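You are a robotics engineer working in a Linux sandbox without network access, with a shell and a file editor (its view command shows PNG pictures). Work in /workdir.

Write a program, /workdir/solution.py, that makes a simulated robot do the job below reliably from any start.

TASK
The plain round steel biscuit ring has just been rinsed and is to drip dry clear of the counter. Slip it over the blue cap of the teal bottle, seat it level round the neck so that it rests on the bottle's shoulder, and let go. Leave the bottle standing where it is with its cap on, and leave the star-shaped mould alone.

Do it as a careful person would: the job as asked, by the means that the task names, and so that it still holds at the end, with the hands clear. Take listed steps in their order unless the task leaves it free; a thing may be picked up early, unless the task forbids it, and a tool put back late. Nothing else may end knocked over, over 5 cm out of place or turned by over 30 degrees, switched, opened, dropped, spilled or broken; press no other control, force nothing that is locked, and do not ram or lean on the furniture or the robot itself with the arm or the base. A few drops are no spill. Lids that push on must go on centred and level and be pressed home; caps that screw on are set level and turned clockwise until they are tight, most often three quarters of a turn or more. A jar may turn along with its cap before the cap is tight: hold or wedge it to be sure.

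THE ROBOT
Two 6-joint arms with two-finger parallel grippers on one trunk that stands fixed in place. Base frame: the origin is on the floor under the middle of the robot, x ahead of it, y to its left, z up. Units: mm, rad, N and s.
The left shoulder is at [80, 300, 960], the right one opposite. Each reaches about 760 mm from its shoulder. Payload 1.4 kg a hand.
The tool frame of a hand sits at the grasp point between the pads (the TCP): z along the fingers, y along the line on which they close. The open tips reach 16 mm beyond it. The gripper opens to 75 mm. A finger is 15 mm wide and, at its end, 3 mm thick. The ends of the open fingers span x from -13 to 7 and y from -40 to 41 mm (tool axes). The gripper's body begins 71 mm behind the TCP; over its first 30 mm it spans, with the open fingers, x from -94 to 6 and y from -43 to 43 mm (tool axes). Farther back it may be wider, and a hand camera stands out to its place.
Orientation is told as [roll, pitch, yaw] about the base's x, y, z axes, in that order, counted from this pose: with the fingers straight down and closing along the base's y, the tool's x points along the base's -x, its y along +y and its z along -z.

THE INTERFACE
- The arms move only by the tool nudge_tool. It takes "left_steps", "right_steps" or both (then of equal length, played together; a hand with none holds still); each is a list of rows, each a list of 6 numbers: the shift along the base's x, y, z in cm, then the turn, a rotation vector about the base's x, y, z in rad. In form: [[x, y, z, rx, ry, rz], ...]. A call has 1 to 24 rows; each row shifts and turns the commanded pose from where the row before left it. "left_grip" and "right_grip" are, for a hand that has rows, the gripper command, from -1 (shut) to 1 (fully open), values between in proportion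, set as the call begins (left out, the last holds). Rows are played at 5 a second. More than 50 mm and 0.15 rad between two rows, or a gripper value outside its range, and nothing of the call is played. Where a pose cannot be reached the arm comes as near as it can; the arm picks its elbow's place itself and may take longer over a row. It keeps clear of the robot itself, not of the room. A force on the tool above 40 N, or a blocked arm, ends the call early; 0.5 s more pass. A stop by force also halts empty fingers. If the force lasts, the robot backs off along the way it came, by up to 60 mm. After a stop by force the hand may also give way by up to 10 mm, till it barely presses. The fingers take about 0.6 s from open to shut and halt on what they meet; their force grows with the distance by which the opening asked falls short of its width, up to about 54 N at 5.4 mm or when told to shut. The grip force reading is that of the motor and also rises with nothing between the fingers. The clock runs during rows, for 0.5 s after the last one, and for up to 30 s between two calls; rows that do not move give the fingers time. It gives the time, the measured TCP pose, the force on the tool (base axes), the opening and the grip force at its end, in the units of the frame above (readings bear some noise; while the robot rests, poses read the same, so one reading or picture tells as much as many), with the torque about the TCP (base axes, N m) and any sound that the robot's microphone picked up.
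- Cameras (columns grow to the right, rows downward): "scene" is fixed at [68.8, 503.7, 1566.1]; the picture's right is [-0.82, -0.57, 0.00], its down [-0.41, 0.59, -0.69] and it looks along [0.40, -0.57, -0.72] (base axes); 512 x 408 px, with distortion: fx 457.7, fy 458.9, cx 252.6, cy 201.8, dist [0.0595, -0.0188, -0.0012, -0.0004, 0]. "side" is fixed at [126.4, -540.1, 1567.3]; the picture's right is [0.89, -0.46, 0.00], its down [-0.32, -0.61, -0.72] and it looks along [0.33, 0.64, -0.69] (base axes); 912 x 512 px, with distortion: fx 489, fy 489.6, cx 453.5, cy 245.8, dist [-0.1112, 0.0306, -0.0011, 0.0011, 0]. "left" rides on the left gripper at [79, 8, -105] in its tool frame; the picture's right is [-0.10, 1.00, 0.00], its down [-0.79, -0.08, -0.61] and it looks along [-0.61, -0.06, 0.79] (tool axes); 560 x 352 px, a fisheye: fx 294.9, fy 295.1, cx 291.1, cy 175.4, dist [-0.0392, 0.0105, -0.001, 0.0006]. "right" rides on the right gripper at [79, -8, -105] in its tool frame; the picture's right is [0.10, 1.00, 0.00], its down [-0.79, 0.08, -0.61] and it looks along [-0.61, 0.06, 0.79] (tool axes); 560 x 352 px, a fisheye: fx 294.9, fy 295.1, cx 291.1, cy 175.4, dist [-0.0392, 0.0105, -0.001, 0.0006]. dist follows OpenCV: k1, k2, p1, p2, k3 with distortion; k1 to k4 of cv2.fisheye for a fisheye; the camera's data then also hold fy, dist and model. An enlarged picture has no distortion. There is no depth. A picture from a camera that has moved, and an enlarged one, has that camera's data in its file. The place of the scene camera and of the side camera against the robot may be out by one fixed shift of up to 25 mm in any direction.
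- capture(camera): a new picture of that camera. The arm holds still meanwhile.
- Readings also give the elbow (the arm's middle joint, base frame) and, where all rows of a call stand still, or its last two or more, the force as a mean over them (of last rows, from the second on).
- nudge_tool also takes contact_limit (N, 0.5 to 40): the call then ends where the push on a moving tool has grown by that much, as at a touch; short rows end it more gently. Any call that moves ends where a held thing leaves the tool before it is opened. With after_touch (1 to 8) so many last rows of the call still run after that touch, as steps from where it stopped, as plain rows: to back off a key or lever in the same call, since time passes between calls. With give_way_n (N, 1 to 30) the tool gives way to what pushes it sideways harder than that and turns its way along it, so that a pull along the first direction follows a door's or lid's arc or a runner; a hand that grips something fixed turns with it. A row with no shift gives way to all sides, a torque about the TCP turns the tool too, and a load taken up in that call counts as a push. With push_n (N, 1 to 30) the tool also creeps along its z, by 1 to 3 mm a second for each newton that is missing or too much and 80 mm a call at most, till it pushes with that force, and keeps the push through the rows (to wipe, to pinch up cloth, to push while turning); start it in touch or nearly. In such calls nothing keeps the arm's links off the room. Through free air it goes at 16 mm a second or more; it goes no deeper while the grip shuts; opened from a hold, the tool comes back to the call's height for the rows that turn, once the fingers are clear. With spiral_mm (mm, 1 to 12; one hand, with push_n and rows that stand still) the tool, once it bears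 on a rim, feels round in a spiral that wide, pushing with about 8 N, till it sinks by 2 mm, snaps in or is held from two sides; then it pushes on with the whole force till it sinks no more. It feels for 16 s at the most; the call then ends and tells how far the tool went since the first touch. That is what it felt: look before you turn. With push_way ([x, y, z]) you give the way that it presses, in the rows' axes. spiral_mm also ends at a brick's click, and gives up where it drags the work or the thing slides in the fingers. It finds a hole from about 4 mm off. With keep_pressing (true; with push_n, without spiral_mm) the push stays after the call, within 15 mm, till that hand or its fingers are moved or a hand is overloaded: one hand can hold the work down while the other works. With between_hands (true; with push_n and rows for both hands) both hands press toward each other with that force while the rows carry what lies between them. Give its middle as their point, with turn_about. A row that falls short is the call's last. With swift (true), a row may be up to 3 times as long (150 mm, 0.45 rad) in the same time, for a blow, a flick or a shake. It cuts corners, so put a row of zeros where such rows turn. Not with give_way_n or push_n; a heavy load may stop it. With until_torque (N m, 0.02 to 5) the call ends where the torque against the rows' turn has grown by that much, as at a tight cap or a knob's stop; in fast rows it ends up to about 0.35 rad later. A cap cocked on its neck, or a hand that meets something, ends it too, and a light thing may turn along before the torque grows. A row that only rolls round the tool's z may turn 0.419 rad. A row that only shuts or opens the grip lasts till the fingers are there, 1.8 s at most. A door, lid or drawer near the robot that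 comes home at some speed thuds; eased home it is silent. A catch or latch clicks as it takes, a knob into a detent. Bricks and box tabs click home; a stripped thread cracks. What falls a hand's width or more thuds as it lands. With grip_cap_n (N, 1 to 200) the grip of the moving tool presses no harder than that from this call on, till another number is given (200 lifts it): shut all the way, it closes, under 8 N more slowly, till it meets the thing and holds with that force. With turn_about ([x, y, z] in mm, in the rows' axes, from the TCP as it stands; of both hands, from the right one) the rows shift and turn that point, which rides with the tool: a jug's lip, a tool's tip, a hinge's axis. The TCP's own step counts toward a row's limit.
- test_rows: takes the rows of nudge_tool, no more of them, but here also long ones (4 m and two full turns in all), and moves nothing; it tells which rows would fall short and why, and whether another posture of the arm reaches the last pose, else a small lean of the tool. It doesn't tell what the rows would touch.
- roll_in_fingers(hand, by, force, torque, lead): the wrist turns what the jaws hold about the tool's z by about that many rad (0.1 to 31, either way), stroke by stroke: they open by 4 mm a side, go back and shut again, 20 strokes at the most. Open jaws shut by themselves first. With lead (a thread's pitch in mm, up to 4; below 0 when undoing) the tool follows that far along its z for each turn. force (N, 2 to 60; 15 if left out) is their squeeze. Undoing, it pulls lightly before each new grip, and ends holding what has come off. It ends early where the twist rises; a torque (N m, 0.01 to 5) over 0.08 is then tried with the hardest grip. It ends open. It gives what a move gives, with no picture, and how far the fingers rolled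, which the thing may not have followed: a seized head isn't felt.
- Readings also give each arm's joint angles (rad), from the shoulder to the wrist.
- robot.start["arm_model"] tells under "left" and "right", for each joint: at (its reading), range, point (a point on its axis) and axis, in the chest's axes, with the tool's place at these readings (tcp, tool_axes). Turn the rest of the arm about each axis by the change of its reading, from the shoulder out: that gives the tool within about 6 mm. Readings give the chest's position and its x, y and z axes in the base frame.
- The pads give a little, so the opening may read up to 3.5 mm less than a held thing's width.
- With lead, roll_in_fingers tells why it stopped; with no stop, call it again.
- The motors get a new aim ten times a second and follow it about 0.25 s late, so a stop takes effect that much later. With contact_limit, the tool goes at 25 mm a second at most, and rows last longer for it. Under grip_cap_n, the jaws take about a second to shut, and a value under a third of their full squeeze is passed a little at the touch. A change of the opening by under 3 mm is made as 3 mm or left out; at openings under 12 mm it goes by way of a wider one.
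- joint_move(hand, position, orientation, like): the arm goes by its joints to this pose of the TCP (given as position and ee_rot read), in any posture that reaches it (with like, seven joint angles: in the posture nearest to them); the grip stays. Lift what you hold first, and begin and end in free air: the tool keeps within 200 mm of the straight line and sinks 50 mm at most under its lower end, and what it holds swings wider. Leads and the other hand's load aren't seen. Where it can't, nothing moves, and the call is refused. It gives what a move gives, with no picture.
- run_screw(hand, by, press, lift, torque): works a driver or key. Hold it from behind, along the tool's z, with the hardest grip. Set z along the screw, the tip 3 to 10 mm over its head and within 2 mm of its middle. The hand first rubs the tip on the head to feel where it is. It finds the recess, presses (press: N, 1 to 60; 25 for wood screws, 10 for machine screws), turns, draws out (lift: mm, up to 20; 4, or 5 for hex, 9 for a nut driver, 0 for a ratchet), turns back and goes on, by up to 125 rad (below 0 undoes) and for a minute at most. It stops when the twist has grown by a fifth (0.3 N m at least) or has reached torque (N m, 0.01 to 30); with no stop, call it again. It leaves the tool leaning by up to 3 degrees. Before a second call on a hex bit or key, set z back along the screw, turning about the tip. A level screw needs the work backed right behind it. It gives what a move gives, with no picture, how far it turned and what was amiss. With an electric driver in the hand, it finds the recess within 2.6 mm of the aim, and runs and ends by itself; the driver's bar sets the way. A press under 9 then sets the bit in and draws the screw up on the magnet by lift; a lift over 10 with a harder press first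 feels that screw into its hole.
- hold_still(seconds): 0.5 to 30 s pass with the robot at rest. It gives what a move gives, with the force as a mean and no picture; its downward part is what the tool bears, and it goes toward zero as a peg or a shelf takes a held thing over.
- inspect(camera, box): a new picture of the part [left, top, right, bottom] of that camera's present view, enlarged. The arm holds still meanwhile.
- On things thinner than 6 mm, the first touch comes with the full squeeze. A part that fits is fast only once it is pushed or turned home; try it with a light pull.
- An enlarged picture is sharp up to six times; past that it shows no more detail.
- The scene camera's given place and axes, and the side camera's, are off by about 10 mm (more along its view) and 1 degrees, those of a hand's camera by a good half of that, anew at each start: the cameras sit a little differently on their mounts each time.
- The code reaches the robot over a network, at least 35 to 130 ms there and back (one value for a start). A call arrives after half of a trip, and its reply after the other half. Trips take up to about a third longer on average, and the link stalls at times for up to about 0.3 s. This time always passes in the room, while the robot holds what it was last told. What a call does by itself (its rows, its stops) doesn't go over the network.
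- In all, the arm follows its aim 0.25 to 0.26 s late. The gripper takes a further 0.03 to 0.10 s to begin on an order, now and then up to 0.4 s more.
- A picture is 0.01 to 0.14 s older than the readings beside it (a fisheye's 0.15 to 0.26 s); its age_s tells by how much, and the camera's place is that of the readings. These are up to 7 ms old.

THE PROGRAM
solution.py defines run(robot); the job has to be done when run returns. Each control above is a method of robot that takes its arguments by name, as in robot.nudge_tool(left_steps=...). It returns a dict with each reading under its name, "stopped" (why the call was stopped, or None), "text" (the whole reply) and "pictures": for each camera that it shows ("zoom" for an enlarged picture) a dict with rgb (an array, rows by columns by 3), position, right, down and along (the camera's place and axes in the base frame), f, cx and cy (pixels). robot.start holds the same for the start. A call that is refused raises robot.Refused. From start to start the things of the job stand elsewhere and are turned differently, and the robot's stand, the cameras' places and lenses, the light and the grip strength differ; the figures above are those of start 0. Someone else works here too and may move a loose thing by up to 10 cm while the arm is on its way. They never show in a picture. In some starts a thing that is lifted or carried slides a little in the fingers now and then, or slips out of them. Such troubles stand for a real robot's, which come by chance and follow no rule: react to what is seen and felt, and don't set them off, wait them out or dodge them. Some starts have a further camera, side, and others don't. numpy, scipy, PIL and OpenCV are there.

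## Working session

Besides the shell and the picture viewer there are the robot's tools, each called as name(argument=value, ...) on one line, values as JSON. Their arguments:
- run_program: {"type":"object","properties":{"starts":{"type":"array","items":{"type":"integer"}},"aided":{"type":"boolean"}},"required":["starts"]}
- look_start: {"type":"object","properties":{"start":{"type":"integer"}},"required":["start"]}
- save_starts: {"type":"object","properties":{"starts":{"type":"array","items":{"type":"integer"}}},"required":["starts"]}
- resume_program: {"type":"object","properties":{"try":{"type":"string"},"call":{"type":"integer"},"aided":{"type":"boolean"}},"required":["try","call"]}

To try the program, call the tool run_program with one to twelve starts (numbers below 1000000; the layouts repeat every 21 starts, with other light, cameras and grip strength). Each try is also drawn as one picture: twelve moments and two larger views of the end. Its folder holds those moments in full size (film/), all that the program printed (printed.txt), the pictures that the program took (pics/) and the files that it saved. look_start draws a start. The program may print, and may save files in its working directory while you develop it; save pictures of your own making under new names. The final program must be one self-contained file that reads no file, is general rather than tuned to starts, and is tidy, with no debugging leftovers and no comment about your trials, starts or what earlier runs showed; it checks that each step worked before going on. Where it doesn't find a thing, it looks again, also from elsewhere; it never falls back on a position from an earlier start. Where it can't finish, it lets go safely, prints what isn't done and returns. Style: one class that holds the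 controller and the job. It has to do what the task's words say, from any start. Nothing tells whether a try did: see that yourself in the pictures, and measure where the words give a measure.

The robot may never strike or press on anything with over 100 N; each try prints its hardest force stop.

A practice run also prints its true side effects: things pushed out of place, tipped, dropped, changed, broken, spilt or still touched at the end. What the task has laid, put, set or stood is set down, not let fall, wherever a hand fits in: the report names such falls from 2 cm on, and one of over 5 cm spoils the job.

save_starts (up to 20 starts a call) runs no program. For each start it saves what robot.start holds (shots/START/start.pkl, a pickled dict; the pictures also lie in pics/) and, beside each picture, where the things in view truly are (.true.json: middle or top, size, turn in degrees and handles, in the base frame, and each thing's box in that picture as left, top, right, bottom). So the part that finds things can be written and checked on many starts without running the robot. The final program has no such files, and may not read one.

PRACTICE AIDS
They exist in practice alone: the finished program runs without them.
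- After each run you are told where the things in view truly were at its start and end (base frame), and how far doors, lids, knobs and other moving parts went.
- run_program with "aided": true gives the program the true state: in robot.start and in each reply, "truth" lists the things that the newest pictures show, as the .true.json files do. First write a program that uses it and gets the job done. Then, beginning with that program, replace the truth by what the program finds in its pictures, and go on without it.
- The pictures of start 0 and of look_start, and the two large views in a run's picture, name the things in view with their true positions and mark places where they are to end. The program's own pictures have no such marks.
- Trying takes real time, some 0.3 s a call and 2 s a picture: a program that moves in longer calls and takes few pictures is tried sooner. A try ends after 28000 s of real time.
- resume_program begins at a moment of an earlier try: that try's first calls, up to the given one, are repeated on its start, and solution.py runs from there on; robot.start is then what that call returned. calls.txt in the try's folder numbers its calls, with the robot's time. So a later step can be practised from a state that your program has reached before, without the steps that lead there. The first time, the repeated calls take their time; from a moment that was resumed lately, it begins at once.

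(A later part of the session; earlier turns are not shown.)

```bash
cd /workdir; cat > summ.py <<'E'
import json,pickle,glob,os
import numpy as np
for i in sorted(int(x) for x in os.listdir('shots')):
    s=pickle.load(open(f'shots/{i}/start.pkl','rb'))
    th={}
    for f in glob.glob(f'shots/{i}/pics/*.true.json'):
        for t in json.load(open(f))['things']: th[t['name']]=t
    print(i,list(s['pictures']),s['left_position'],s['right_position'],s['chest position'], s['pictures']['scene']['position'], s['pictures']['scene']['rgb'].shape)
    for n in ['round biscuit mould','star biscuit mould','hand gel bottle','lid']:
        t=th.get(n)
        print('    ',n,t and (t['centre'],t['size'],t['yaw'],t['foot_top_z']))
    print('    ',[k for k in th if 'key' not in k])
E
python3 summ.py
```

```text
0 ['scene', 'right', 'left', 'side'] [306.1, 299.8, 885.8] [306.3, -299.8, 884.7] [0.2, 0.0, 960.0] [  68.8  503.7 1566.1] (408, 512, 3)
     round biscuit mould ([590.0, -10.0, 909.0], [52.0, 49.0, 18.0], -90.0, [900.0, 918.0])
     star biscuit mould ([630.0, -143.0, 909.0], [58.0, 61.0, 18.0], -90.0, [900.0, 918.0])
     hand gel bottle ([530.0, 120.0, 958.0], [71.0, 71.0, 116.0], -90.0, [900.0, 1016.0])
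     lid ([530.0, 120.0, 1011.0], [30.0, 30.0, 16.0], -90.0, [1003.0, 1019.0])
     ['round biscuit mould', 'hand gel bottle', 'coin', 'fried pastel', 'pastel tray', 'debit card', 'lid', 'star biscuit mould', 'cash drawer']
1 ['scene', 'right', 'left', 'side'] [306.1, 298.4, 885.0] [306.9, -297.9, 884.4] [0.1, -0.2, 960.1] [ 177.1 -576.8 1551.6] (408, 512, 3)
     round biscuit mould ([590.0, 40.0, 909.0], [52.0, 49.0, 18.0], -90.0, [900.0, 918.0])
     star biscuit mould ([630.0, -93.0, 909.0], [58.0, 61.0, 18.0], -90.0, [900.0, 918.0])
     hand gel bottle ([530.0, 170.0, 958.0], [71.0, 71.0, 116.0], -90.0, [900.0, 1016.0])
     lid ([530.0, 170.0, 1011.0], [30.0, 30.0, 16.0], -90.0, [1003.0, 1019.0])
     ['round biscuit mould', 'hand gel bottle', 'coin', 'fried pastel', 'lid', 'pastel tray', 'debit card', 'star biscuit mould', 'cash drawer']
2 ['scene', 'right', 'left', 'side'] [306.7, 299.9, 885.5] [308.7, -300.2, 885.2] [0.0, 0.0, 959.9] [  30.2  501.5 1534.2] (408, 512, 3)
     round biscuit mould ([590.0, -10.0, 909.0], [52.0, 49.0, 18.0], -90.0, [900.0, 918.0])
     star biscuit mould ([630.0, -143.0, 909.0], [58.0, 61.0, 18.0], -90.0, [900.0, 918.0])
     hand gel bottle ([530.0, 120.0, 958.0], [71.0, 71.0, 116.0], -90.0, [900.0, 1016.0])
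     lid ([530.0, 120.0, 1011.0], [30.0, 30.0, 16.0], -90.0, [1003.0, 1019.0])
     ['round biscuit mould', 'hand gel bottle', 'coin', 'fried pastel', 'debit card', 'pastel tray', 'lid', 'star biscuit mould', 'cash drawer']
3 ['scene', 'right', 'left', 'side'] [398.7, 297.2, 888.4] [397.8, -300.3, 884.4] [-0.1, -0.0, 960.1] [ 269.   407.6 1704.2] (408, 512, 3)
     round biscuit mould ([640.0, -110.0, 909.0], [52.0, 49.0, 18.0], -90.0, [900.0, 918.0])
     star biscuit mould ([680.0, -243.0, 909.0], [58.0, 61.0, 18.0], -90.0, [900.0, 918.0])
     hand gel bottle ([580.0, 20.0, 958.0], [71.0, 71.0, 116.0], -90.0, [900.0, 1016.0])
     lid ([580.0, 20.0, 1011.0], [30.0, 30.0, 16.0], -90.0, [1003.0, 1019.0])
     ['round biscuit mould', 'hand gel bottle', 'debit card', 'coin', 'pastel tray', 'fried pastel', 'star biscuit mould', 'lid', 'warm display switch']
4 ['scene', 'right', 'left', 'side'] [306.0, 298.4, 884.8] [305.4, -300.0, 884.6] [-0.1, -0.1, 960.1] [1070.9 -316.  1462.5] (408, 512, 3)
     round biscuit mould ([590.0, -10.0, 909.0], [52.0, 49.0, 18.0], -90.0, [900.0, 918.0])
     star biscuit mould ([630.0, -143.0, 909.0], [58.0, 61.0, 18.0], -90.0, [900.0, 918.0])
     hand gel bottle ([530.0, 120.0, 958.0], [71.0, 71.0, 116.0], -90.0, [900.0, 1016.0])
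     lid ([530.0, 120.0, 1011.0], [30.0, 30.0, 16.0], -90.0, [1003.0, 1019.0])
     ['round biscuit mould', 'hand gel bottle', 'coin', 'fried pastel', 'pastel tray', 'debit card', 'lid', 'star biscuit mould', 'cash drawer']
5 ['scene', 'right', 'left', 'side'] [396.3, 300.7, 887.3] [396.4, -300.9, 883.9] [-0.0, -0.1, 959.9] [ 287.5 -581.3 1561.9] (408, 512, 3)
     round biscuit mould ([640.0, 140.0, 909.0], [52.0, 49.0, 18.0], -90.0, [900.0, 918.0])
     star biscuit mould ([680.0, 7.0, 909.0], [58.0, 61.0, 18.0], -90.0, [900.0, 918.0])
     hand gel bottle ([580.0, 270.0, 958.0], [71.0, 71.0, 116.0], -90.0, [900.0, 1016.0])
     lid ([580.0, 270.0, 1011.0], [30.0, 30.0, 16.0], -90.0, [1003.0, 1019.0])
     ['round biscuit mould', 'hand gel bottle', 'lid', 'fried pastel', 'coin', 'debit card', 'cash drawer', 'pastel tray', 'star biscuit mould']
6 ['scene', 'right', 'left', 'side'] [306.7, 298.2, 885.2] [305.3, -299.8, 884.3] [-0.1, -0.2, 960.2] [  98.9  456.3 1627.9] (408, 512, 3)
     round biscuit mould ([590.0, -10.0, 909.0], [52.0, 49.0, 18.0], -90.0, [900.0, 918.0])
     star biscuit mould ([630.0, -143.0, 909.0], [58.0, 61.0, 18.0], -90.0, [900.0, 918.0])
     hand gel bottle ([530.0, 120.0, 958.0], [71.0, 71.0, 116.0], -90.0, [900.0, 1016.0])
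     lid ([530.0, 120.0, 1011.0], [30.0, 30.0, 16.0], -90.0, [1003.0, 1019.0])
     ['round biscuit mould', 'hand gel bottle', 'coin', 'fried pastel', 'pastel tray', 'debit card', 'lid', 'star biscuit mould', 'cash drawer']
7 ['scene', 'right', 'left', 'side'] [397.5, 303.0, 885.5] [397.6, -298.2, 884.6] [0.0, -0.2, 960.0] [ 915.1 -458.8 1563.7] (408, 512, 3)
     round biscuit mould ([640.0, 140.0, 909.0], [52.0, 49.0, 18.0], -90.0, [900.0, 918.0])
     star biscuit mould ([680.0, 7.0, 909.0], [58.0, 61.0, 18.0], -90.0, [900.0, 918.0])
     hand gel bottle ([580.0, 270.0, 958.0], [71.0, 71.0, 116.0], -90.0, [900.0, 1016.0])
     lid ([580.0, 270.0, 1011.0], [30.0, 30.0, 16.0], -90.0, [1003.0, 1019.0])
     ['round biscuit mould', 'hand gel bottle', 'lid', 'fried pastel', 'coin', 'debit card', 'cash drawer', 'pastel tray', 'star biscuit mould']
8 ['scene', 'right', 'left', 'side'] [396.8, 300.6, 885.4] [397.1, -297.9, 884.3] [0.1, 0.0, 960.1] [ 152.   441.1 1627. ] (408, 512, 3)
     round biscuit mould ([640.0, -110.0, 909.0], [52.0, 49.0, 18.0], -90.0, [900.0, 918.0])
     star biscuit mould ([680.0, -243.0, 909.0], [58.0, 61.0, 18.0], -90.0, [900.0, 918.0])
     hand gel bottle ([580.0, 20.0, 958.0], [71.0, 71.0, 116.0], -90.0, [900.0, 1016.0])
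     lid ([580.0, 20.0, 1011.0], [30.0, 30.0, 16.0], -90.0, [1003.0, 1019.0])
     ['round biscuit mould', 'hand gel bottle', 'debit card', 'coin', 'pastel tray', 'fried pastel', 'star biscuit mould', 'lid', 'warm display switch']
9 ['scene', 'right', 'left', 'side'] [307.6, 297.9, 884.9] [306.0, -300.3, 884.5] [0.2, 0.3, 959.9] [ 104.8 -662.4 1948.4] (408, 512, 3)
     round biscuit mould ([590.0, -10.0, 909.0], [52.0, 49.0, 18.0], -90.0, [900.0, 918.0])
     star biscuit mould ([630.0, -143.0, 909.0], [58.0, 61.0, 18.0], -90.0, [900.0, 918.0])
     hand gel bottle ([530.0, 120.0, 958.0], [71.0, 71.0, 116.0], -90.0, [900.0, 1016.0])
     lid ([530.0, 120.0, 1011.0], [30.0, 30.0, 16.0], -90.0, [1003.0, 1019.0])
     ['round biscuit mould', 'hand gel bottle', 'coin', 'fried pastel', 'pastel tray', 'debit card', 'lid', 'star biscuit mould', 'cash drawer']
10 ['scene', 'right', 'left', 'side'] [305.6, 302.0, 884.5] [306.2, -299.3, 884.0] [0.1, -0.2, 960.0] [ 175.9  489.3 1648.7] (408, 512, 3)
     round biscuit mould ([590.0, -10.0, 909.0], [52.0, 49.0, 18.0], -90.0, [900.0, 918.0])
     star biscuit mould ([630.0, -143.0, 909.0], [58.0, 61.0, 18.0], -90.0, [900.0, 918.0])
     hand gel bottle ([530.0, 120.0, 958.0], [71.0, 71.0, 116.0], -90.0, [900.0, 1016.0])
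     lid ([530.0, 120.0, 1011.0], [30.0, 30.0, 16.0], -90.0, [1003.0, 1019.0])
     ['round biscuit mould', 'hand gel bottle', 'coin', 'fried pastel', 'pastel tray', 'debit card', 'lid', 'star biscuit mould', 'cash drawer']
11 ['scene', 'right', 'left', 'side'] [397.3, 299.3, 885.3] [396.4, -300.3, 884.3] [-0.1, 0.0, 959.8] [ 757.3 -534.8 1595.4] (408, 512, 3)
     round biscuit mould ([640.0, 140.0, 909.0], [52.0, 49.0, 18.0], -90.0, [900.0, 918.0])
     star biscuit mould ([680.0, 7.0, 909.0], [58.0, 61.0, 18.0], -90.0, [900.0, 918.0])
     hand gel bottle ([580.0, 270.0, 958.0], [71.0, 71.0, 116.0], -90.0, [900.0, 1016.0])
     lid ([580.0, 270.0, 1011.0], [30.0, 30.0, 16.0], -90.0, [1003.0, 1019.0])
     ['round biscuit mould', 'hand gel bottle', 'lid', 'fried pastel', 'coin', 'debit card', 'cash drawer', 'pastel tray', 'star biscuit mould']
12 ['scene', 'right', 'left', 'side'] [303.5, 301.7, 886.6] [307.0, -300.2, 884.6] [0.0, 0.2, 960.0] [  75.6 -451.8 1620.1] (408, 512, 3)
     round biscuit mould ([590.0, -10.0, 909.0], [52.0, 49.0, 18.0], -90.0, [900.0, 918.0])
     star biscuit mould ([630.0, -143.0, 909.0], [58.0, 61.0, 18.0], -90.0, [900.0, 918.0])
     hand gel bottle ([530.0, 120.0, 958.0], [71.0, 71.0, 116.0], -90.0, [900.0, 1016.0])
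     lid ([530.0, 120.0, 1011.0], [30.0, 30.0, 16.0], -90.0, [1003.0, 1019.0])
     ['round biscuit mould', 'hand gel bottle', 'coin', 'fried pastel', 'debit card', 'pastel tray', 'lid', 'star biscuit mould', 'cash drawer']
13 ['scene', 'right', 'left', 'side'] [396.3, 300.1, 885.8] [397.1, -300.7, 884.1] [-0.0, -0.1, 959.9] [ 145.8 -657.4 1933.2] (408, 512, 3)
     round biscuit mould ([640.0, 140.0, 909.0], [52.0, 49.0, 18.0], -90.0, [900.0, 918.0])
     star biscuit mould None
     hand gel bottle ([580.0, 270.0, 958.0], [71.0, 71.0, 116.0], -90.0, [900.0, 1016.0])
     lid ([580.0, 270.0, 1011.0], [30.0, 30.0, 16.0], -90.0, [1003.0, 1019.0])
     ['round biscuit mould', 'hand gel bottle', 'lid', 'fried pastel', 'coin', 'debit card', 'cash drawer', 'pastel tray']
14 ['scene', 'right', 'left', 'side'] [304.6, 297.8, 887.1] [307.4, -300.7, 884.3] [0.1, -0.1, 960.0] [  50.9  756.7 1840.7] (408, 512, 3)
     round biscuit mould ([590.0, -10.0, 909.0], [52.0, 49.0, 18.0], -90.0, [900.0, 918.0])
     star biscuit mould ([630.0, -143.0, 909.0], [58.0, 61.0, 18.0], -90.0, [900.0, 918.0])
     hand gel bottle ([530.0, 120.0, 958.0], [71.0, 71.0, 116.0], -90.0, [900.0, 1016.0])
     lid ([530.0, 120.0, 1011.0], [30.0, 30.0, 16.0], -90.0, [1003.0, 1019.0])
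     ['round biscuit mould', 'hand gel bottle', 'coin', 'fried pastel', 'debit card', 'pastel tray', 'lid', 'star biscuit mould', 'cash drawer']
15 ['scene', 'right', 'left', 'side'] [308.3, 297.7, 885.1] [306.5, -298.4, 884.5] [-0.1, 0.1, 959.8] [ 119.5 -875.2 1738.2] (408, 512, 3)
     round biscuit mould ([590.0, -10.0, 909.0], [52.0, 49.0, 18.0], -90.0, [900.0, 918.0])
     star biscuit mould ([630.0, -143.0, 909.0], [58.0, 61.0, 18.0], -90.0, [900.0, 918.0])
     hand gel bottle ([530.0, 120.0, 958.0], [71.0, 71.0, 116.0], -90.0, [900.0, 1016.0])
     lid ([530.0, 120.0, 1011.0], [30.0, 30.0, 16.0], -90.0, [1003.0, 1019.0])
     ['round biscuit mould', 'hand gel bottle', 'coin', 'fried pastel', 'debit card', 'pastel tray', 'lid', 'star biscuit mould', 'cash drawer']
16 ['scene', 'right', 'left', 'side'] [398.2, 299.5, 886.0] [396.2, -300.9, 885.4] [0.0, 0.0, 960.0] [ 227.9 -481.4 1637. ] (408, 512, 3)
     round biscuit mould ([640.0, -110.0, 909.0], [52.0, 49.0, 18.0], -90.0, [900.0, 918.0])
     star biscuit mould ([680.0, -243.0, 909.0], [58.0, 61.0, 18.0], -90.0, [900.0, 918.0])
     hand gel bottle ([580.0, 20.0, 958.0], [71.0, 71.0, 116.0], -90.0, [900.0, 1016.0])
     lid ([580.0, 20.0, 1011.0], [30.0, 30.0, 16.0], -90.0, [1003.0, 1019.0])
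     ['round biscuit mould', 'hand gel bottle', 'debit card', 'coin', 'pastel tray', 'fried pastel', 'star biscuit mould', 'lid', 'warm display switch']
17 ['scene', 'right', 'left', 'side'] [305.6, 300.3, 884.4] [306.1, -300.2, 884.4] [-0.1, 0.2, 960.3] [ 189.7  514.3 1629.8] (408, 512, 3)
     round biscuit mould ([590.0, -10.0, 909.0], [52.0, 49.0, 18.0], -90.0, [900.0, 918.0])
     star biscuit mould ([630.0, -143.0, 909.0], [58.0, 61.0, 18.0], -90.0, [900.0, 918.0])
     hand gel bottle ([530.0, 120.0, 958.0], [71.0, 71.0, 116.0], -90.0, [900.0, 1016.0])
     lid ([530.0, 120.0, 1011.0], [30.0, 30.0, 16.0], -90.0, [1003.0, 1019.0])
     ['round biscuit mould', 'hand gel bottle', 'coin', 'fried pastel', 'pastel tray', 'debit card', 'lid', 'star biscuit mould', 'cash drawer']
18 ['scene', 'right', 'left', 'side'] [307.3, 298.1, 884.5] [305.5, -300.0, 884.2] [0.0, 0.0, 960.0] [ 725.5 -645.4 1452.4] (408, 512, 3)
     round biscuit mould ([590.0, -10.0, 909.0], [52.0, 49.0, 18.0], -90.0, [900.0, 918.0])
     star biscuit mould ([630.0, -143.0, 909.0], [58.0, 61.0, 18.0], -90.0, [900.0, 918.0])
     hand gel bottle ([530.0, 120.0, 958.0], [71.0, 71.0, 116.0], -90.0, [900.0, 1016.0])
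     lid ([530.0, 120.0, 1011.0], [30.0, 30.0, 16.0], -90.0, [1003.0, 1019.0])
     ['round biscuit mould', 'hand gel bottle', 'coin', 'fried pastel', 'pastel tray', 'debit card', 'lid', 'star biscuit mould', 'cash drawer']
19 ['scene', 'right', 'left', 'side'] [307.0, 298.3, 884.7] [303.4, -301.0, 884.4] [0.2, -0.0, 960.0] [  50.2  586.  1978.7] (408, 512, 3)
     round biscuit mould ([590.0, -10.0, 909.0], [52.0, 49.0, 18.0], -90.0, [900.0, 918.0])
     star biscuit mould ([630.0, -143.0, 909.0], [58.0, 61.0, 18.0], -90.0, [900.0, 918.0])
     hand gel bottle ([530.0, 120.0, 958.0], [71.0, 71.0, 116.0], -90.0, [900.0, 1016.0])
     lid ([530.0, 120.0, 1011.0], [30.0, 30.0, 16.0], -90.0, [1003.0, 1019.0])
     ['round biscuit mould', 'hand gel bottle', 'coin', 'fried pastel', 'pastel tray', 'debit card', 'lid', 'star biscuit mould', 'cash drawer']
20 ['scene', 'right', 'left', 'side'] [306.2, 299.9, 884.7] [305.8, -298.9, 884.1] [-0.0, -0.1, 960.1] [ 130.9 -458.2 1647.8] (408, 512, 3)
     round biscuit mould ([590.0, -10.0, 909.0], [52.0, 49.0, 18.0], -90.0, [900.0, 918.0])
     star biscuit mould ([630.0, -143.0, 909.0], [58.0, 61.0, 18.0], -90.0, [900.0, 918.0])
     hand gel bottle ([530.0, 120.0, 958.0], [71.0, 71.0, 116.0], -90.0, [900.0, 1016.0])
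     lid ([530.0, 120.0, 1011.0], [30.0, 30.0, 16.0], -90.0, [1003.0, 1019.0])
     ['round biscuit mould', 'hand gel bottle', 'coin', 'fried pastel', 'pastel tray', 'debit card', 'lid', 'star biscuit mould', 'cash drawer']
21 ['scene', 'right', 'left', 'side'] [306.2, 300.5, 885.4] [306.2, -300.9, 884.7] [-0.0, -0.0, 960.1] [ -58.9 -716.3 1818. ] (408, 512, 3)
     round biscuit mould ([590.0, -10.0, 909.0], [52.0, 49.0, 18.0], -90.0, [900.0, 918.0])
     star biscuit mould ([630.0, -143.0, 909.0], [58.0, 61.0, 18.0], -90.0, [900.0, 918.0])
     hand gel bottle ([530.0, 120.0, 958.0], [71.0, 71.0, 116.0], -90.0, [900.0, 1016.0])
     lid ([530.0, 120.0, 1011.0], [30.0, 30.0, 16.0], -90.0, [1003.0, 1019.0])
     ['round biscuit mould', 'hand gel bottle', 'coin', 'fried pastel', 'pastel tray', 'debit card', 'lid', 'star biscuit mould', 'cash drawer']
22 ['scene', 'right', 'left', 'side'] [306.0, 299.8, 885.4] [306.6, -298.1, 884.6] [0.0, -0.1, 960.0] [ 191.9 -564.5 1574.5] (408, 512, 3)
     round biscuit mould ([590.0, 40.0, 909.0], [52.0, 49.0, 18.0], -90.0, [900.0, 918.0])
     star biscuit mould ([630.0, -93.0, 909.0], [58.0, 61.0, 18.0], -90.0, [900.0, 918.0])
     hand gel bottle ([530.0, 170.0, 958.0], [71.0, 71.0, 116.0], -90.0, [900.0, 1016.0])
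     lid ([530.0, 170.0, 1011.0], [30.0, 30.0, 16.0], -90.0, [1003.0, 1019.0])
     ['round biscuit mould', 'hand gel bottle', 'coin', 'fried pastel', 'lid', 'pastel tray', 'debit card', 'star biscuit mould', 'cash drawer']
23 ['scene', 'right', 'left', 'side'] [306.9, 300.1, 885.8] [308.1, -298.5, 884.9] [0.1, -0.0, 960.0] [ 136.6 -822.6 1811.7] (408, 512, 3)
     round biscuit mould ([590.0, -10.0, 909.0], [52.0, 49.0, 18.0], -90.0, [900.0, 918.0])
     star biscuit mould ([630.0, -143.0, 909.0], [58.0, 61.0, 18.0], -90.0, [900.0, 918.0])
     hand gel bottle ([530.0, 120.0, 958.0], [71.0, 71.0, 116.0], -90.0, [900.0, 1016.0])
     lid ([530.0, 120.0, 1011.0], [30.0, 30.0, 16.0], -90.0, [1003.0, 1019.0])
     ['round biscuit mould', 'hand gel bottle', 'coin', 'fried pastel', 'debit card', 'pastel tray', 'lid', 'star biscuit mould', 'cash drawer']
24 ['scene', 'right', 'left', 'side'] [398.1, 301.6, 887.7] [397.5, -300.6, 884.4] [-0.0, 0.1, 960.1] [ 253.9 -520.  1611.9] (408, 512, 3)
     round biscuit mould ([640.0, -110.0, 909.0], [52.0, 49.0, 18.0], -90.0, [900.0, 918.0])
     star biscuit mould ([680.0, -243.0, 909.0], [58.0, 61.0, 18.0], -90.0, [900.0, 918.0])
     hand gel bottle ([580.0, 20.0, 958.0], [71.0, 71.0, 116.0], -90.0, [900.0, 1016.0])
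     lid ([580.0, 20.0, 1011.0], [30.0, 30.0, 16.0], -90.0, [1003.0, 1019.0])
     ['round biscuit mould', 'hand gel bottle', 'debit card', 'coin', 'pastel tray', 'fried pastel', 'star biscuit mould', 'lid', 'warm display switch']
25 ['scene', 'right', 'left', 'side'] [305.7, 300.1, 884.8] [305.5, -300.3, 884.4] [0.1, -0.1, 959.9] [ 474.  -493.3 1704.8] (408, 512, 3)
     round biscuit mould ([590.0, -10.0, 909.0], [52.0, 49.0, 18.0], -90.0, [900.0, 918.0])
     star biscuit mould ([630.0, -143.0, 909.0], [58.0, 61.0, 18.0], -90.0, [900.0, 918.0])
     hand gel bottle ([530.0, 120.0, 958.0], [71.0, 71.0, 116.0], -90.0, [900.0, 1016.0])
     lid ([530.0, 120.0, 1011.0], [30.0, 30.0, 16.0], -90.0, [1003.0, 1019.0])
     ['round biscuit mould', 'hand gel bottle', 'coin', 'fried pastel', 'pastel tray', 'debit card', 'lid', 'star biscuit mould', 'cash drawer']
26 ['scene', 'right', 'left', 'side'] [396.3, 299.9, 887.4] [395.5, -298.2, 884.3] [-0.1, 0.2, 960.1] [ 941.7 -334.3 1638.4] (408, 512, 3)
     round biscuit mould ([640.0, 140.0, 909.0], [52.0, 49.0, 18.0], -90.0, [900.0, 918.0])
     star biscuit mould None
     hand gel bottle ([580.0, 270.0, 958.0], [71.0, 71.0, 116.0], -90.0, [900.0, 1016.0])
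     lid ([580.0, 270.0, 1011.0], [30.0, 30.0, 16.0], -90.0, [1003.0, 1019.0])
     ['round biscuit mould', 'hand gel bottle', 'lid', 'fried pastel', 'coin', 'debit card', 'cash drawer', 'pastel tray']
27 ['scene', 'right', 'left', 'side'] [306.5, 297.8, 884.9] [305.0, -298.9, 883.8] [0.1, 0.1, 960.1] [ 180.2 -616.  1503.7] (408, 512, 3)
     round biscuit mould ([590.0, -10.0, 909.0], [52.0, 49.0, 18.0], -90.0, [900.0, 918.0])
     star biscuit mould ([630.0, -143.0, 909.0], [58.0, 61.0, 18.0], -90.0, [900.0, 918.0])
     hand gel bottle ([530.0, 120.0, 958.0], [71.0, 71.0, 116.0], -90.0, [900.0, 1016.0])
     lid ([530.0, 120.0, 1011.0], [30.0, 30.0, 16.0], -90.0, [1003.0, 1019.0])
     ['round biscuit mould', 'hand gel bottle', 'coin', 'fried pastel', 'pastel tray', 'debit card', 'lid', 'star biscuit mould', 'cash drawer']
28 ['scene', 'right', 'left', 'side'] [397.7, 299.9, 886.2] [397.7, -300.2, 885.2] [0.1, 0.1, 960.0] [ 866.   579.4 1473.6] (408, 512, 3)
     round biscuit mould ([640.0, 140.0, 909.0], [52.0, 49.0, 18.0], -90.0, [900.0, 918.0])
     star biscuit mould ([680.0, 7.0, 909.0], [58.0, 61.0, 18.0], -90.0, [900.0, 918.0])
     hand gel bottle ([580.0, 270.0, 958.0], [71.0, 71.0, 116.0], -90.0, [900.0, 1016.0])
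     lid ([580.0, 270.0, 1011.0], [30.0, 30.0, 16.0], -90.0, [1003.0, 1019.0])
     ['round biscuit mould', 'hand gel bottle', 'lid', 'fried pastel', 'coin', 'debit card', 'cash drawer', 'pastel tray', 'star biscuit mould']
29 ['scene', 'right', 'left', 'side'] [396.8, 300.7, 885.3] [397.0, -297.8, 884.4] [-0.3, 0.2, 960.0] [  71.2  985.8 2173.9] (408, 512, 3)
     round biscuit mould ([640.0, -110.0, 909.0], [52.0, 49.0, 18.0], -90.0, [900.0, 918.0])
     star biscuit mould ([680.0, -243.0, 909.0], [58.0, 61.0, 18.0], -90.0, [900.0, 918.0])
     hand gel bottle ([580.0, 20.0, 958.0], [71.0, 71.0, 116.0], -90.0, [900.0, 1016.0])
     lid ([580.0, 20.0, 1011.0], [30.0, 30.0, 16.0], -90.0, [1003.0, 1019.0])
     ['round biscuit mould', 'hand gel bottle', 'debit card', 'coin', 'pastel tray', 'fried pastel', 'star biscuit mould', 'lid', 'warm display switch']
30 ['scene', 'right', 'left', 'side'] [306.9, 300.6, 884.7] [305.8, -300.4, 884.3] [-0.1, 0.2, 960.0] [  90.9  467.7 1618.2] (408, 512, 3)
     round biscuit mould ([590.0, -10.0, 909.0], [52.0, 49.0, 18.0], -90.0, [900.0, 918.0])
     star biscuit mould ([630.0, -143.0, 909.0], [58.0, 61.0, 18.0], -90.0, [900.0, 918.0])
     hand gel bottle ([530.0, 120.0, 958.0], [71.0, 71.0, 116.0], -90.0, [900.0, 1016.0])
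     lid ([530.0, 120.0, 1011.0], [30.0, 30.0, 16.0], -90.0, [1003.0, 1019.0])
     ['round biscuit mould', 'hand gel bottle', 'coin', 'fried pastel', 'pastel tray', 'debit card', 'lid', 'star biscuit mould', 'cash drawer']
31 ['scene', 'right', 'left', 'side'] [306.0, 298.4, 884.4] [306.4, -299.9, 884.5] [0.1, -0.0, 960.1] [  41.8  582.  1978.4] (408, 512, 3)
     round biscuit mould ([590.0, -10.0, 909.0], [52.0, 49.0, 18.0], -90.0, [900.0, 918.0])
     star biscuit mould ([630.0, -143.0, 909.0], [58.0, 61.0, 18.0], -90.0, [900.0, 918.0])
     hand gel bottle ([530.0, 120.0, 958.0], [71.0, 71.0, 116.0], -90.0, [900.0, 1016.0])
     lid ([530.0, 120.0, 1011.0], [30.0, 30.0, 16.0], -90.0, [1003.0, 1019.0])
     ['round biscuit mould', 'hand gel bottle', 'coin', 'fried pastel', 'pastel tray', 'debit card', 'lid', 'star biscuit mould', 'cash drawer']
32 ['scene', 'right', 'left', 'side'] [397.2, 300.9, 886.2] [396.7, -300.0, 884.9] [0.0, 0.1, 960.0] [1039.2 -433.5 1454. ] (408, 512, 3)
     round biscuit mould ([640.0, 140.0, 909.0], [52.0, 49.0, 18.0], -90.0, [900.0, 918.0])
     star biscuit mould None
     hand gel bottle ([580.0, 270.0, 958.0], [71.0, 71.0, 116.0], -90.0, [900.0, 1016.0])
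     lid ([580.0, 270.0, 1011.0], [30.0, 30.0, 16.0], -90.0, [1003.0, 1019.0])
     ['round biscuit mould', 'hand gel bottle', 'lid', 'fried pastel', 'coin', 'debit card', 'cash drawer', 'pastel tray']
33 ['scene', 'right', 'left', 'side'] [304.2, 300.4, 887.0] [306.6, -302.6, 884.5] [0.0, -0.1, 960.0] [ 189.8 -543.7 1603.4] (408, 512, 3)
     round biscuit mould ([590.0, -10.0, 909.0], [52.0, 49.0, 18.0], -90.0, [900.0, 918.0])
     star biscuit mould ([630.0, -143.0, 909.0], [58.0, 61.0, 18.0], -90.0, [900.0, 918.0])
     hand gel bottle ([530.0, 120.0, 958.0], [71.0, 71.0, 116.0], -90.0, [900.0, 1016.0])
     lid ([530.0, 120.0, 1011.0], [30.0, 30.0, 16.0], -90.0, [1003.0, 1019.0])
     ['round biscuit mould', 'hand gel bottle', 'coin', 'fried pastel', 'pastel tray', 'debit card', 'lid', 'star biscuit mould', 'cash drawer']
34 ['scene', 'right', 'left', 'side'] [396.2, 301.5, 885.9] [397.3, -300.7, 884.1] [0.0, 0.1, 960.0] [ 891.6  392.8 1642.8] (408, 512, 3)
     round biscuit mould ([640.0, 140.0, 909.0], [52.0, 49.0, 18.0], -90.0, [900.0, 918.0])
     star biscuit mould None
     hand gel bottle ([580.0, 270.0, 958.0], [71.0, 71.0, 116.0], -90.0, [900.0, 1016.0])
     lid ([580.0, 270.0, 1011.0], [30.0, 30.0, 16.0], -90.0, [1003.0, 1019.0])
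     ['round biscuit mould', 'hand gel bottle', 'lid', 'fried pastel', 'coin', 'debit card', 'cash drawer', 'pastel tray']
35 ['scene', 'right', 'left', 'side'] [304.7, 297.8, 886.8] [307.3, -302.1, 884.5] [0.0, -0.0, 960.0] [  11.5  476.9 1541.9] (408, 512, 3)
     round biscuit mould ([590.0, -10.0, 909.0], [52.0, 49.0, 18.0], -90.0, [900.0, 918.0])
     star biscuit mould ([630.0, -143.0, 909.0], [58.0, 61.0, 18.0], -90.0, [900.0, 918.0])
     hand gel bottle ([530.0, 120.0, 958.0], [71.0, 71.0, 116.0], -90.0, [900.0, 1016.0])
     lid ([530.0, 120.0, 1011.0], [30.0, 30.0, 16.0], -90.0, [1003.0, 1019.0])
     ['round biscuit mould', 'hand gel bottle', 'coin', 'fried pastel', 'pastel tray', 'debit card', 'lid', 'star biscuit mould', 'cash drawer']
36 ['scene', 'right', 'left', 'side'] [307.9, 297.5, 885.2] [306.5, -298.5, 884.1] [0.2, 0.2, 959.9] [  53.6 -708.9 1885.6] (408, 512, 3)
     round biscuit mould ([590.0, -10.0, 909.0], [52.0, 49.0, 18.0], -90.0, [900.0, 918.0])
     star biscuit mould ([630.0, -143.0, 909.0], [58.0, 61.0, 18.0], -90.0, [900.0, 918.0])
     hand gel bottle ([530.0, 120.0, 958.0], [71.0, 71.0, 116.0], -90.0, [900.0, 1016.0])
     lid ([530.0, 120.0, 1011.0], [30.0, 30.0, 16.0], -90.0, [1003.0, 1019.0])
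     ['round biscuit mould', 'hand gel bottle', 'coin', 'fried pastel', 'debit card', 'pastel tray', 'lid', 'star biscuit mould', 'cash drawer']
37 ['scene', 'right', 'left', 'side'] [398.1, 299.7, 885.1] [394.1, -297.6, 884.3] [0.1, 0.0, 959.9] [ 231.1 -529.7 1588.7] (408, 512, 3)
     round biscuit mould ([640.0, -110.0, 909.0], [52.0, 49.0, 18.0], -90.0, [900.0, 918.0])
     star biscuit mould ([680.0, -243.0, 909.0], [58.0, 61.0, 18.0], -90.0, [900.0, 918.0])
     hand gel bottle ([580.0, 20.0, 958.0], [71.0, 71.0, 116.0], -90.0, [900.0, 1016.0])
     lid ([580.0, 20.0, 1011.0], [30.0, 30.0, 16.0], -90.0, [1003.0, 1019.0])
     ['round biscuit mould', 'hand gel bottle', 'debit card', 'coin', 'pastel tray', 'fried pastel', 'star biscuit mould', 'lid', 'warm display switch']
38 ['scene', 'right', 'left', 'side'] [305.5, 300.1, 884.1] [306.1, -300.2, 883.9] [0.1, -0.0, 960.1] [ 178.  -642.9 1463.8] (408, 512, 3)
     round biscuit mould ([590.0, -10.0, 909.0], [52.0, 49.0, 18.0], -90.0, [900.0, 918.0])
     star biscuit mould ([630.0, -143.0, 909.0], [58.0, 61.0, 18.0], -90.0, [900.0, 918.0])
     hand gel bottle ([530.0, 120.0, 958.0], [71.0, 71.0, 116.0], -90.0, [900.0, 1016.0])
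     lid ([530.0, 120.0, 1011.0], [30.0, 30.0, 16.0], -90.0, [1003.0, 1019.0])
     ['round biscuit mould', 'hand gel bottle', 'coin', 'fried pastel', 'pastel tray', 'debit card', 'lid', 'star biscuit mould', 'cash drawer']
39 ['scene', 'right', 'left', 'side'] [307.4, 298.3, 884.5] [305.6, -299.8, 884.2] [-0.1, 0.0, 960.1] [ 138.8 -609.9 1485.9] (408, 512, 3)
     round biscuit mould ([590.0, -10.0, 909.0], [52.0, 49.0, 18.0], -90.0, [900.0, 918.0])
     star biscuit mould ([630.0, -143.0, 909.0], [58.0, 61.0, 18.0], -90.0, [900.0, 918.0])
     hand gel bottle ([530.0, 120.0, 958.0], [71.0, 71.0, 116.0], -90.0, [900.0, 1016.0])
     lid ([530.0, 120.0, 1011.0], [30.0, 30.0, 16.0], -90.0, [1003.0, 1019.0])
     ['round biscuit mould', 'hand gel bottle', 'coin', 'fried pastel', 'pastel tray', 'debit card', 'lid', 'star biscuit mould', 'cash drawer']
```

```bash
cd /workdir; cat > mont.py <<'E'
import pickle,cv2,numpy as np,sys
def load(i): return pickle.load(open(f'shots/{i}/start.pkl','rb'))
for k in range(0,24,12):
    ims=[load(i)['pictures']['scene']['rgb'].copy() for i in range(k,k+12)]
    for j,im in enumerate(ims): cv2.putText(im,str(k+j),(5,25),0,0.9,(255,255,0),2)
    m=np.vstack([np.hstack(ims[r*4:r*4+4]) for r in range(3)])
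    cv2.imwrite(f'pics/m_scene{k}.png',m[...,::-1])
ims=[load(i)['pictures']['side']['rgb'].copy() for i in [0,3,5,13]]
cv2.imwrite('pics/m_side.png',np.vstack([np.hstack(ims[r*2:r*2+2]) for r in range(2)])[...,::-1])
E
python3 mont.py
```

```text
(no output)
```

View /workdir/pics/m_scene0.png

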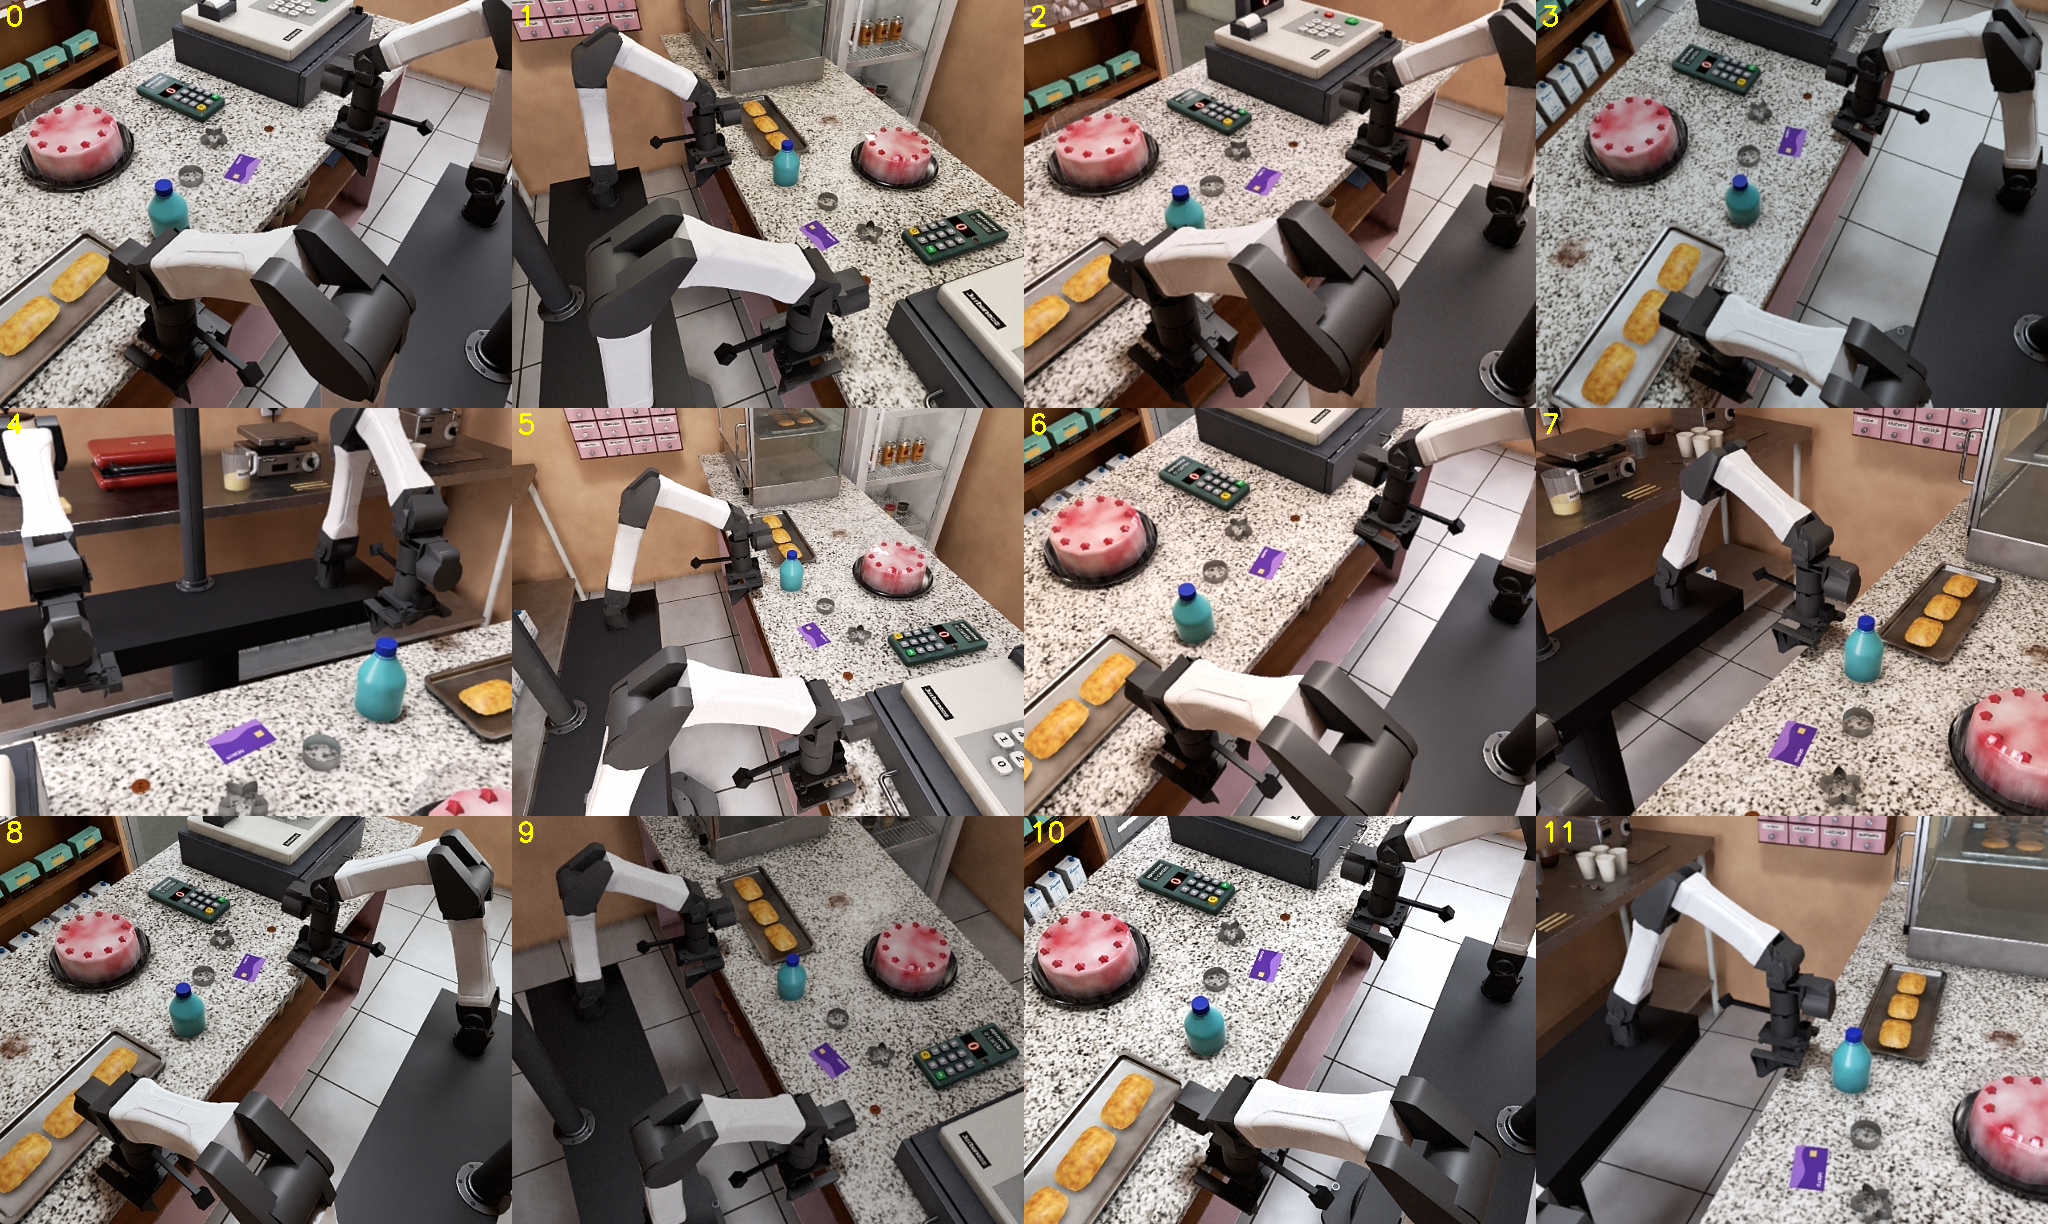

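View /workdir/pics/m_side.png

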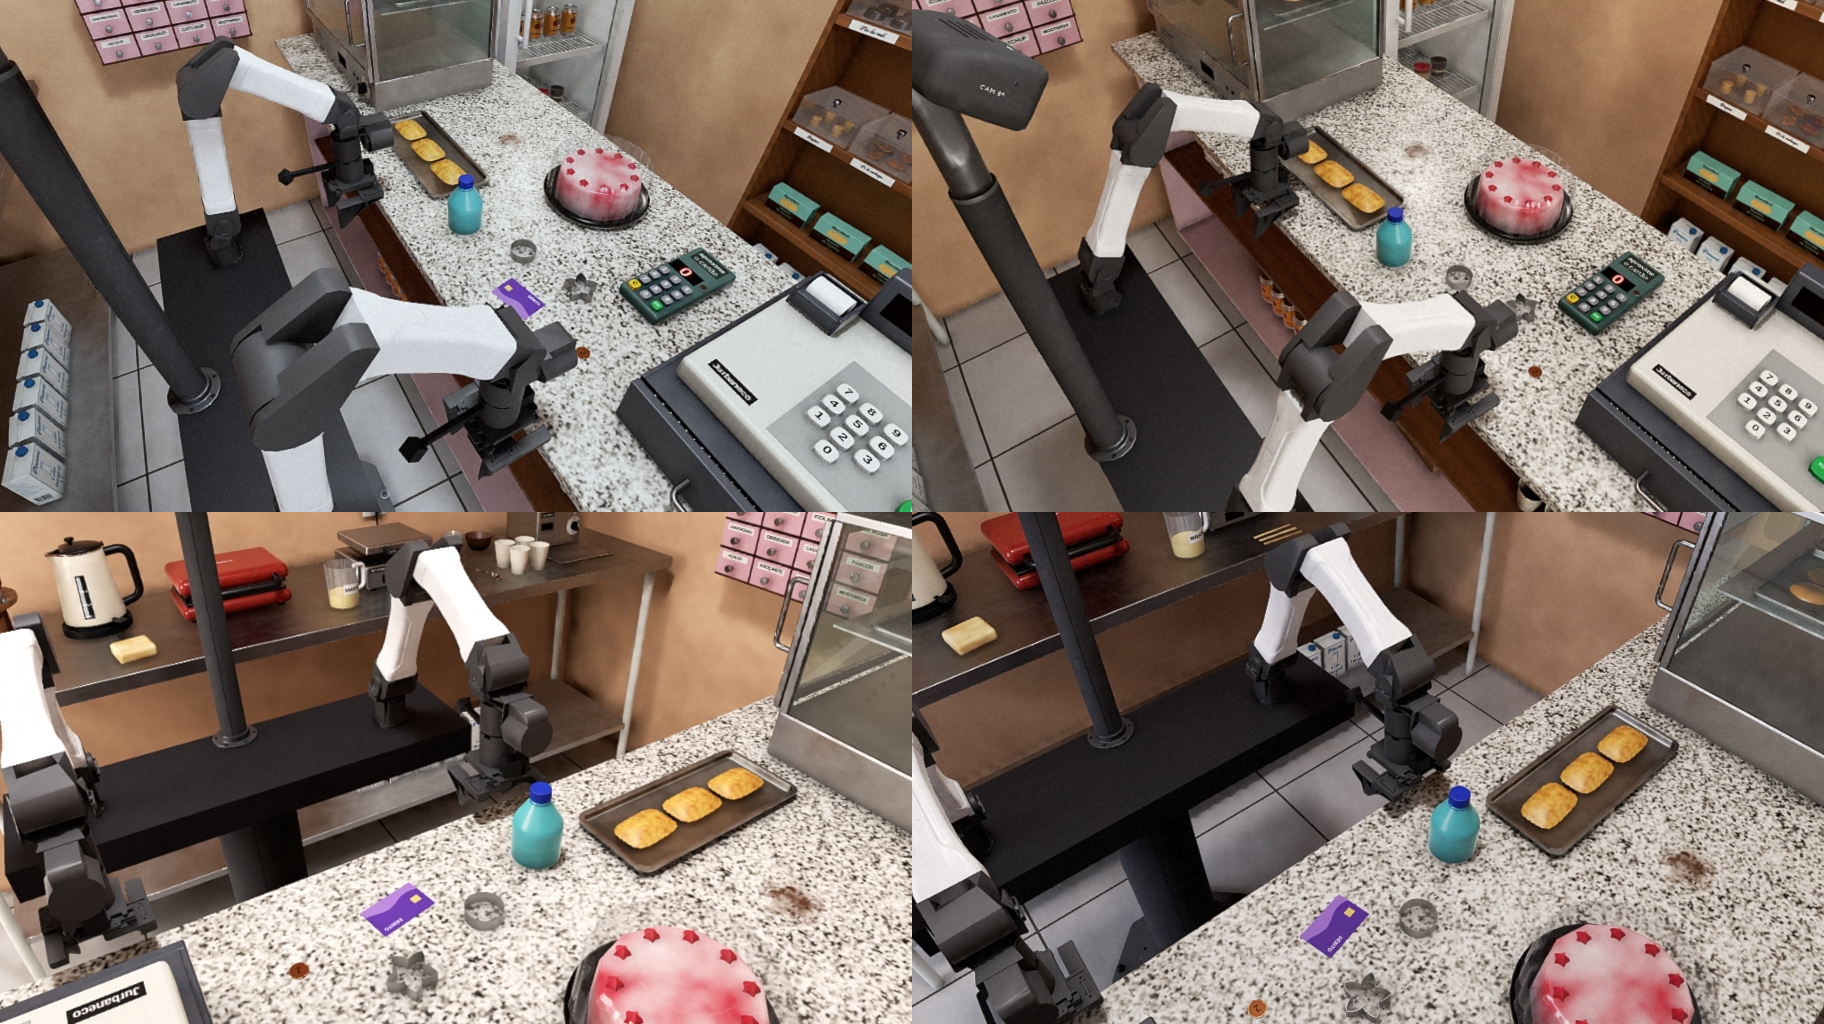

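```bash
cd /workdir; cat > solution.py <<'E'
import numpy as np, cv2, pickle
def proj(p,X):
    R=np.array([p['right'],p['down'],p['along']]); c=R@(np.array(X,float)-p['position'])
    K=np.array([[p['f'],0,p['cx']],[0,p.get('fy',p['f']),p['cy']],[0,0,1]])
    return cv2.projectPoints(c[None],np.zeros(3),np.zeros(3),K,np.array(p['dist'],float))[0].ravel()
def run(robot):
    s=robot.start
    th={t['name']:t for t in s['truth']} if isinstance(s['truth'],list) else s['truth']
    print(type(s['truth']), str(s['truth'])[:600])
    out=[]
    for cam in ['scene','side']:
        p=s['pictures'][cam]
        for X,h in [([590,-10,909],35),([530,120,965],50),(np.array(s['left_position'])+[0,0,70],90),(np.array(s['right_position'])+[0,0,70],90)]:
            u,v=proj(p,X)
            H,W=p['rgb'].shape[:2]
            box=[int(max(0,u-h)),int(max(0,v-h)),int(min(W,u+h)),int(min(H,v+h))]
            try:
                r=robot.inspect(camera=cam,box=box)
            except robot.Refused as e:
                print('refused',e); continue
            z=r['pictures']['zoom']
            print(cam,box,{k:(v if k!='rgb' else v.shape) for k,v in z.items()})
            print(r['text'][:300], list(r.keys()))
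            out.append(z)
    pickle.dump(out,open('zooms.pkl','wb'))
    r=robot.test_rows(left_steps=[[0,0,15,0,0,0],[28,-30,0,0,0,0]])
    print(r)
    r=robot.test_rows(left_steps=[[0,0,15,0,0,0],[0,0,0,0,-0.8,0],[0,0,0,0,0,-0.52],[28,-31,-12,0,0,0]])
    print(r)
E
cat > kin.py <<'E'
import numpy as np,pickle
s=pickle.load(open('shots/0/start.pkl','rb'))
m=s['arm_model']['left']; P=np.array(m['point'])
print(np.linalg.norm(P[3]-P[1]),np.linalg.norm(P[4]-P[3]),P[4]-m['tcp'])
E
python3 kin.py
```

```text
263.99782196071243 252.20235922766466 [ 42.8  -1.4 240.5]
```

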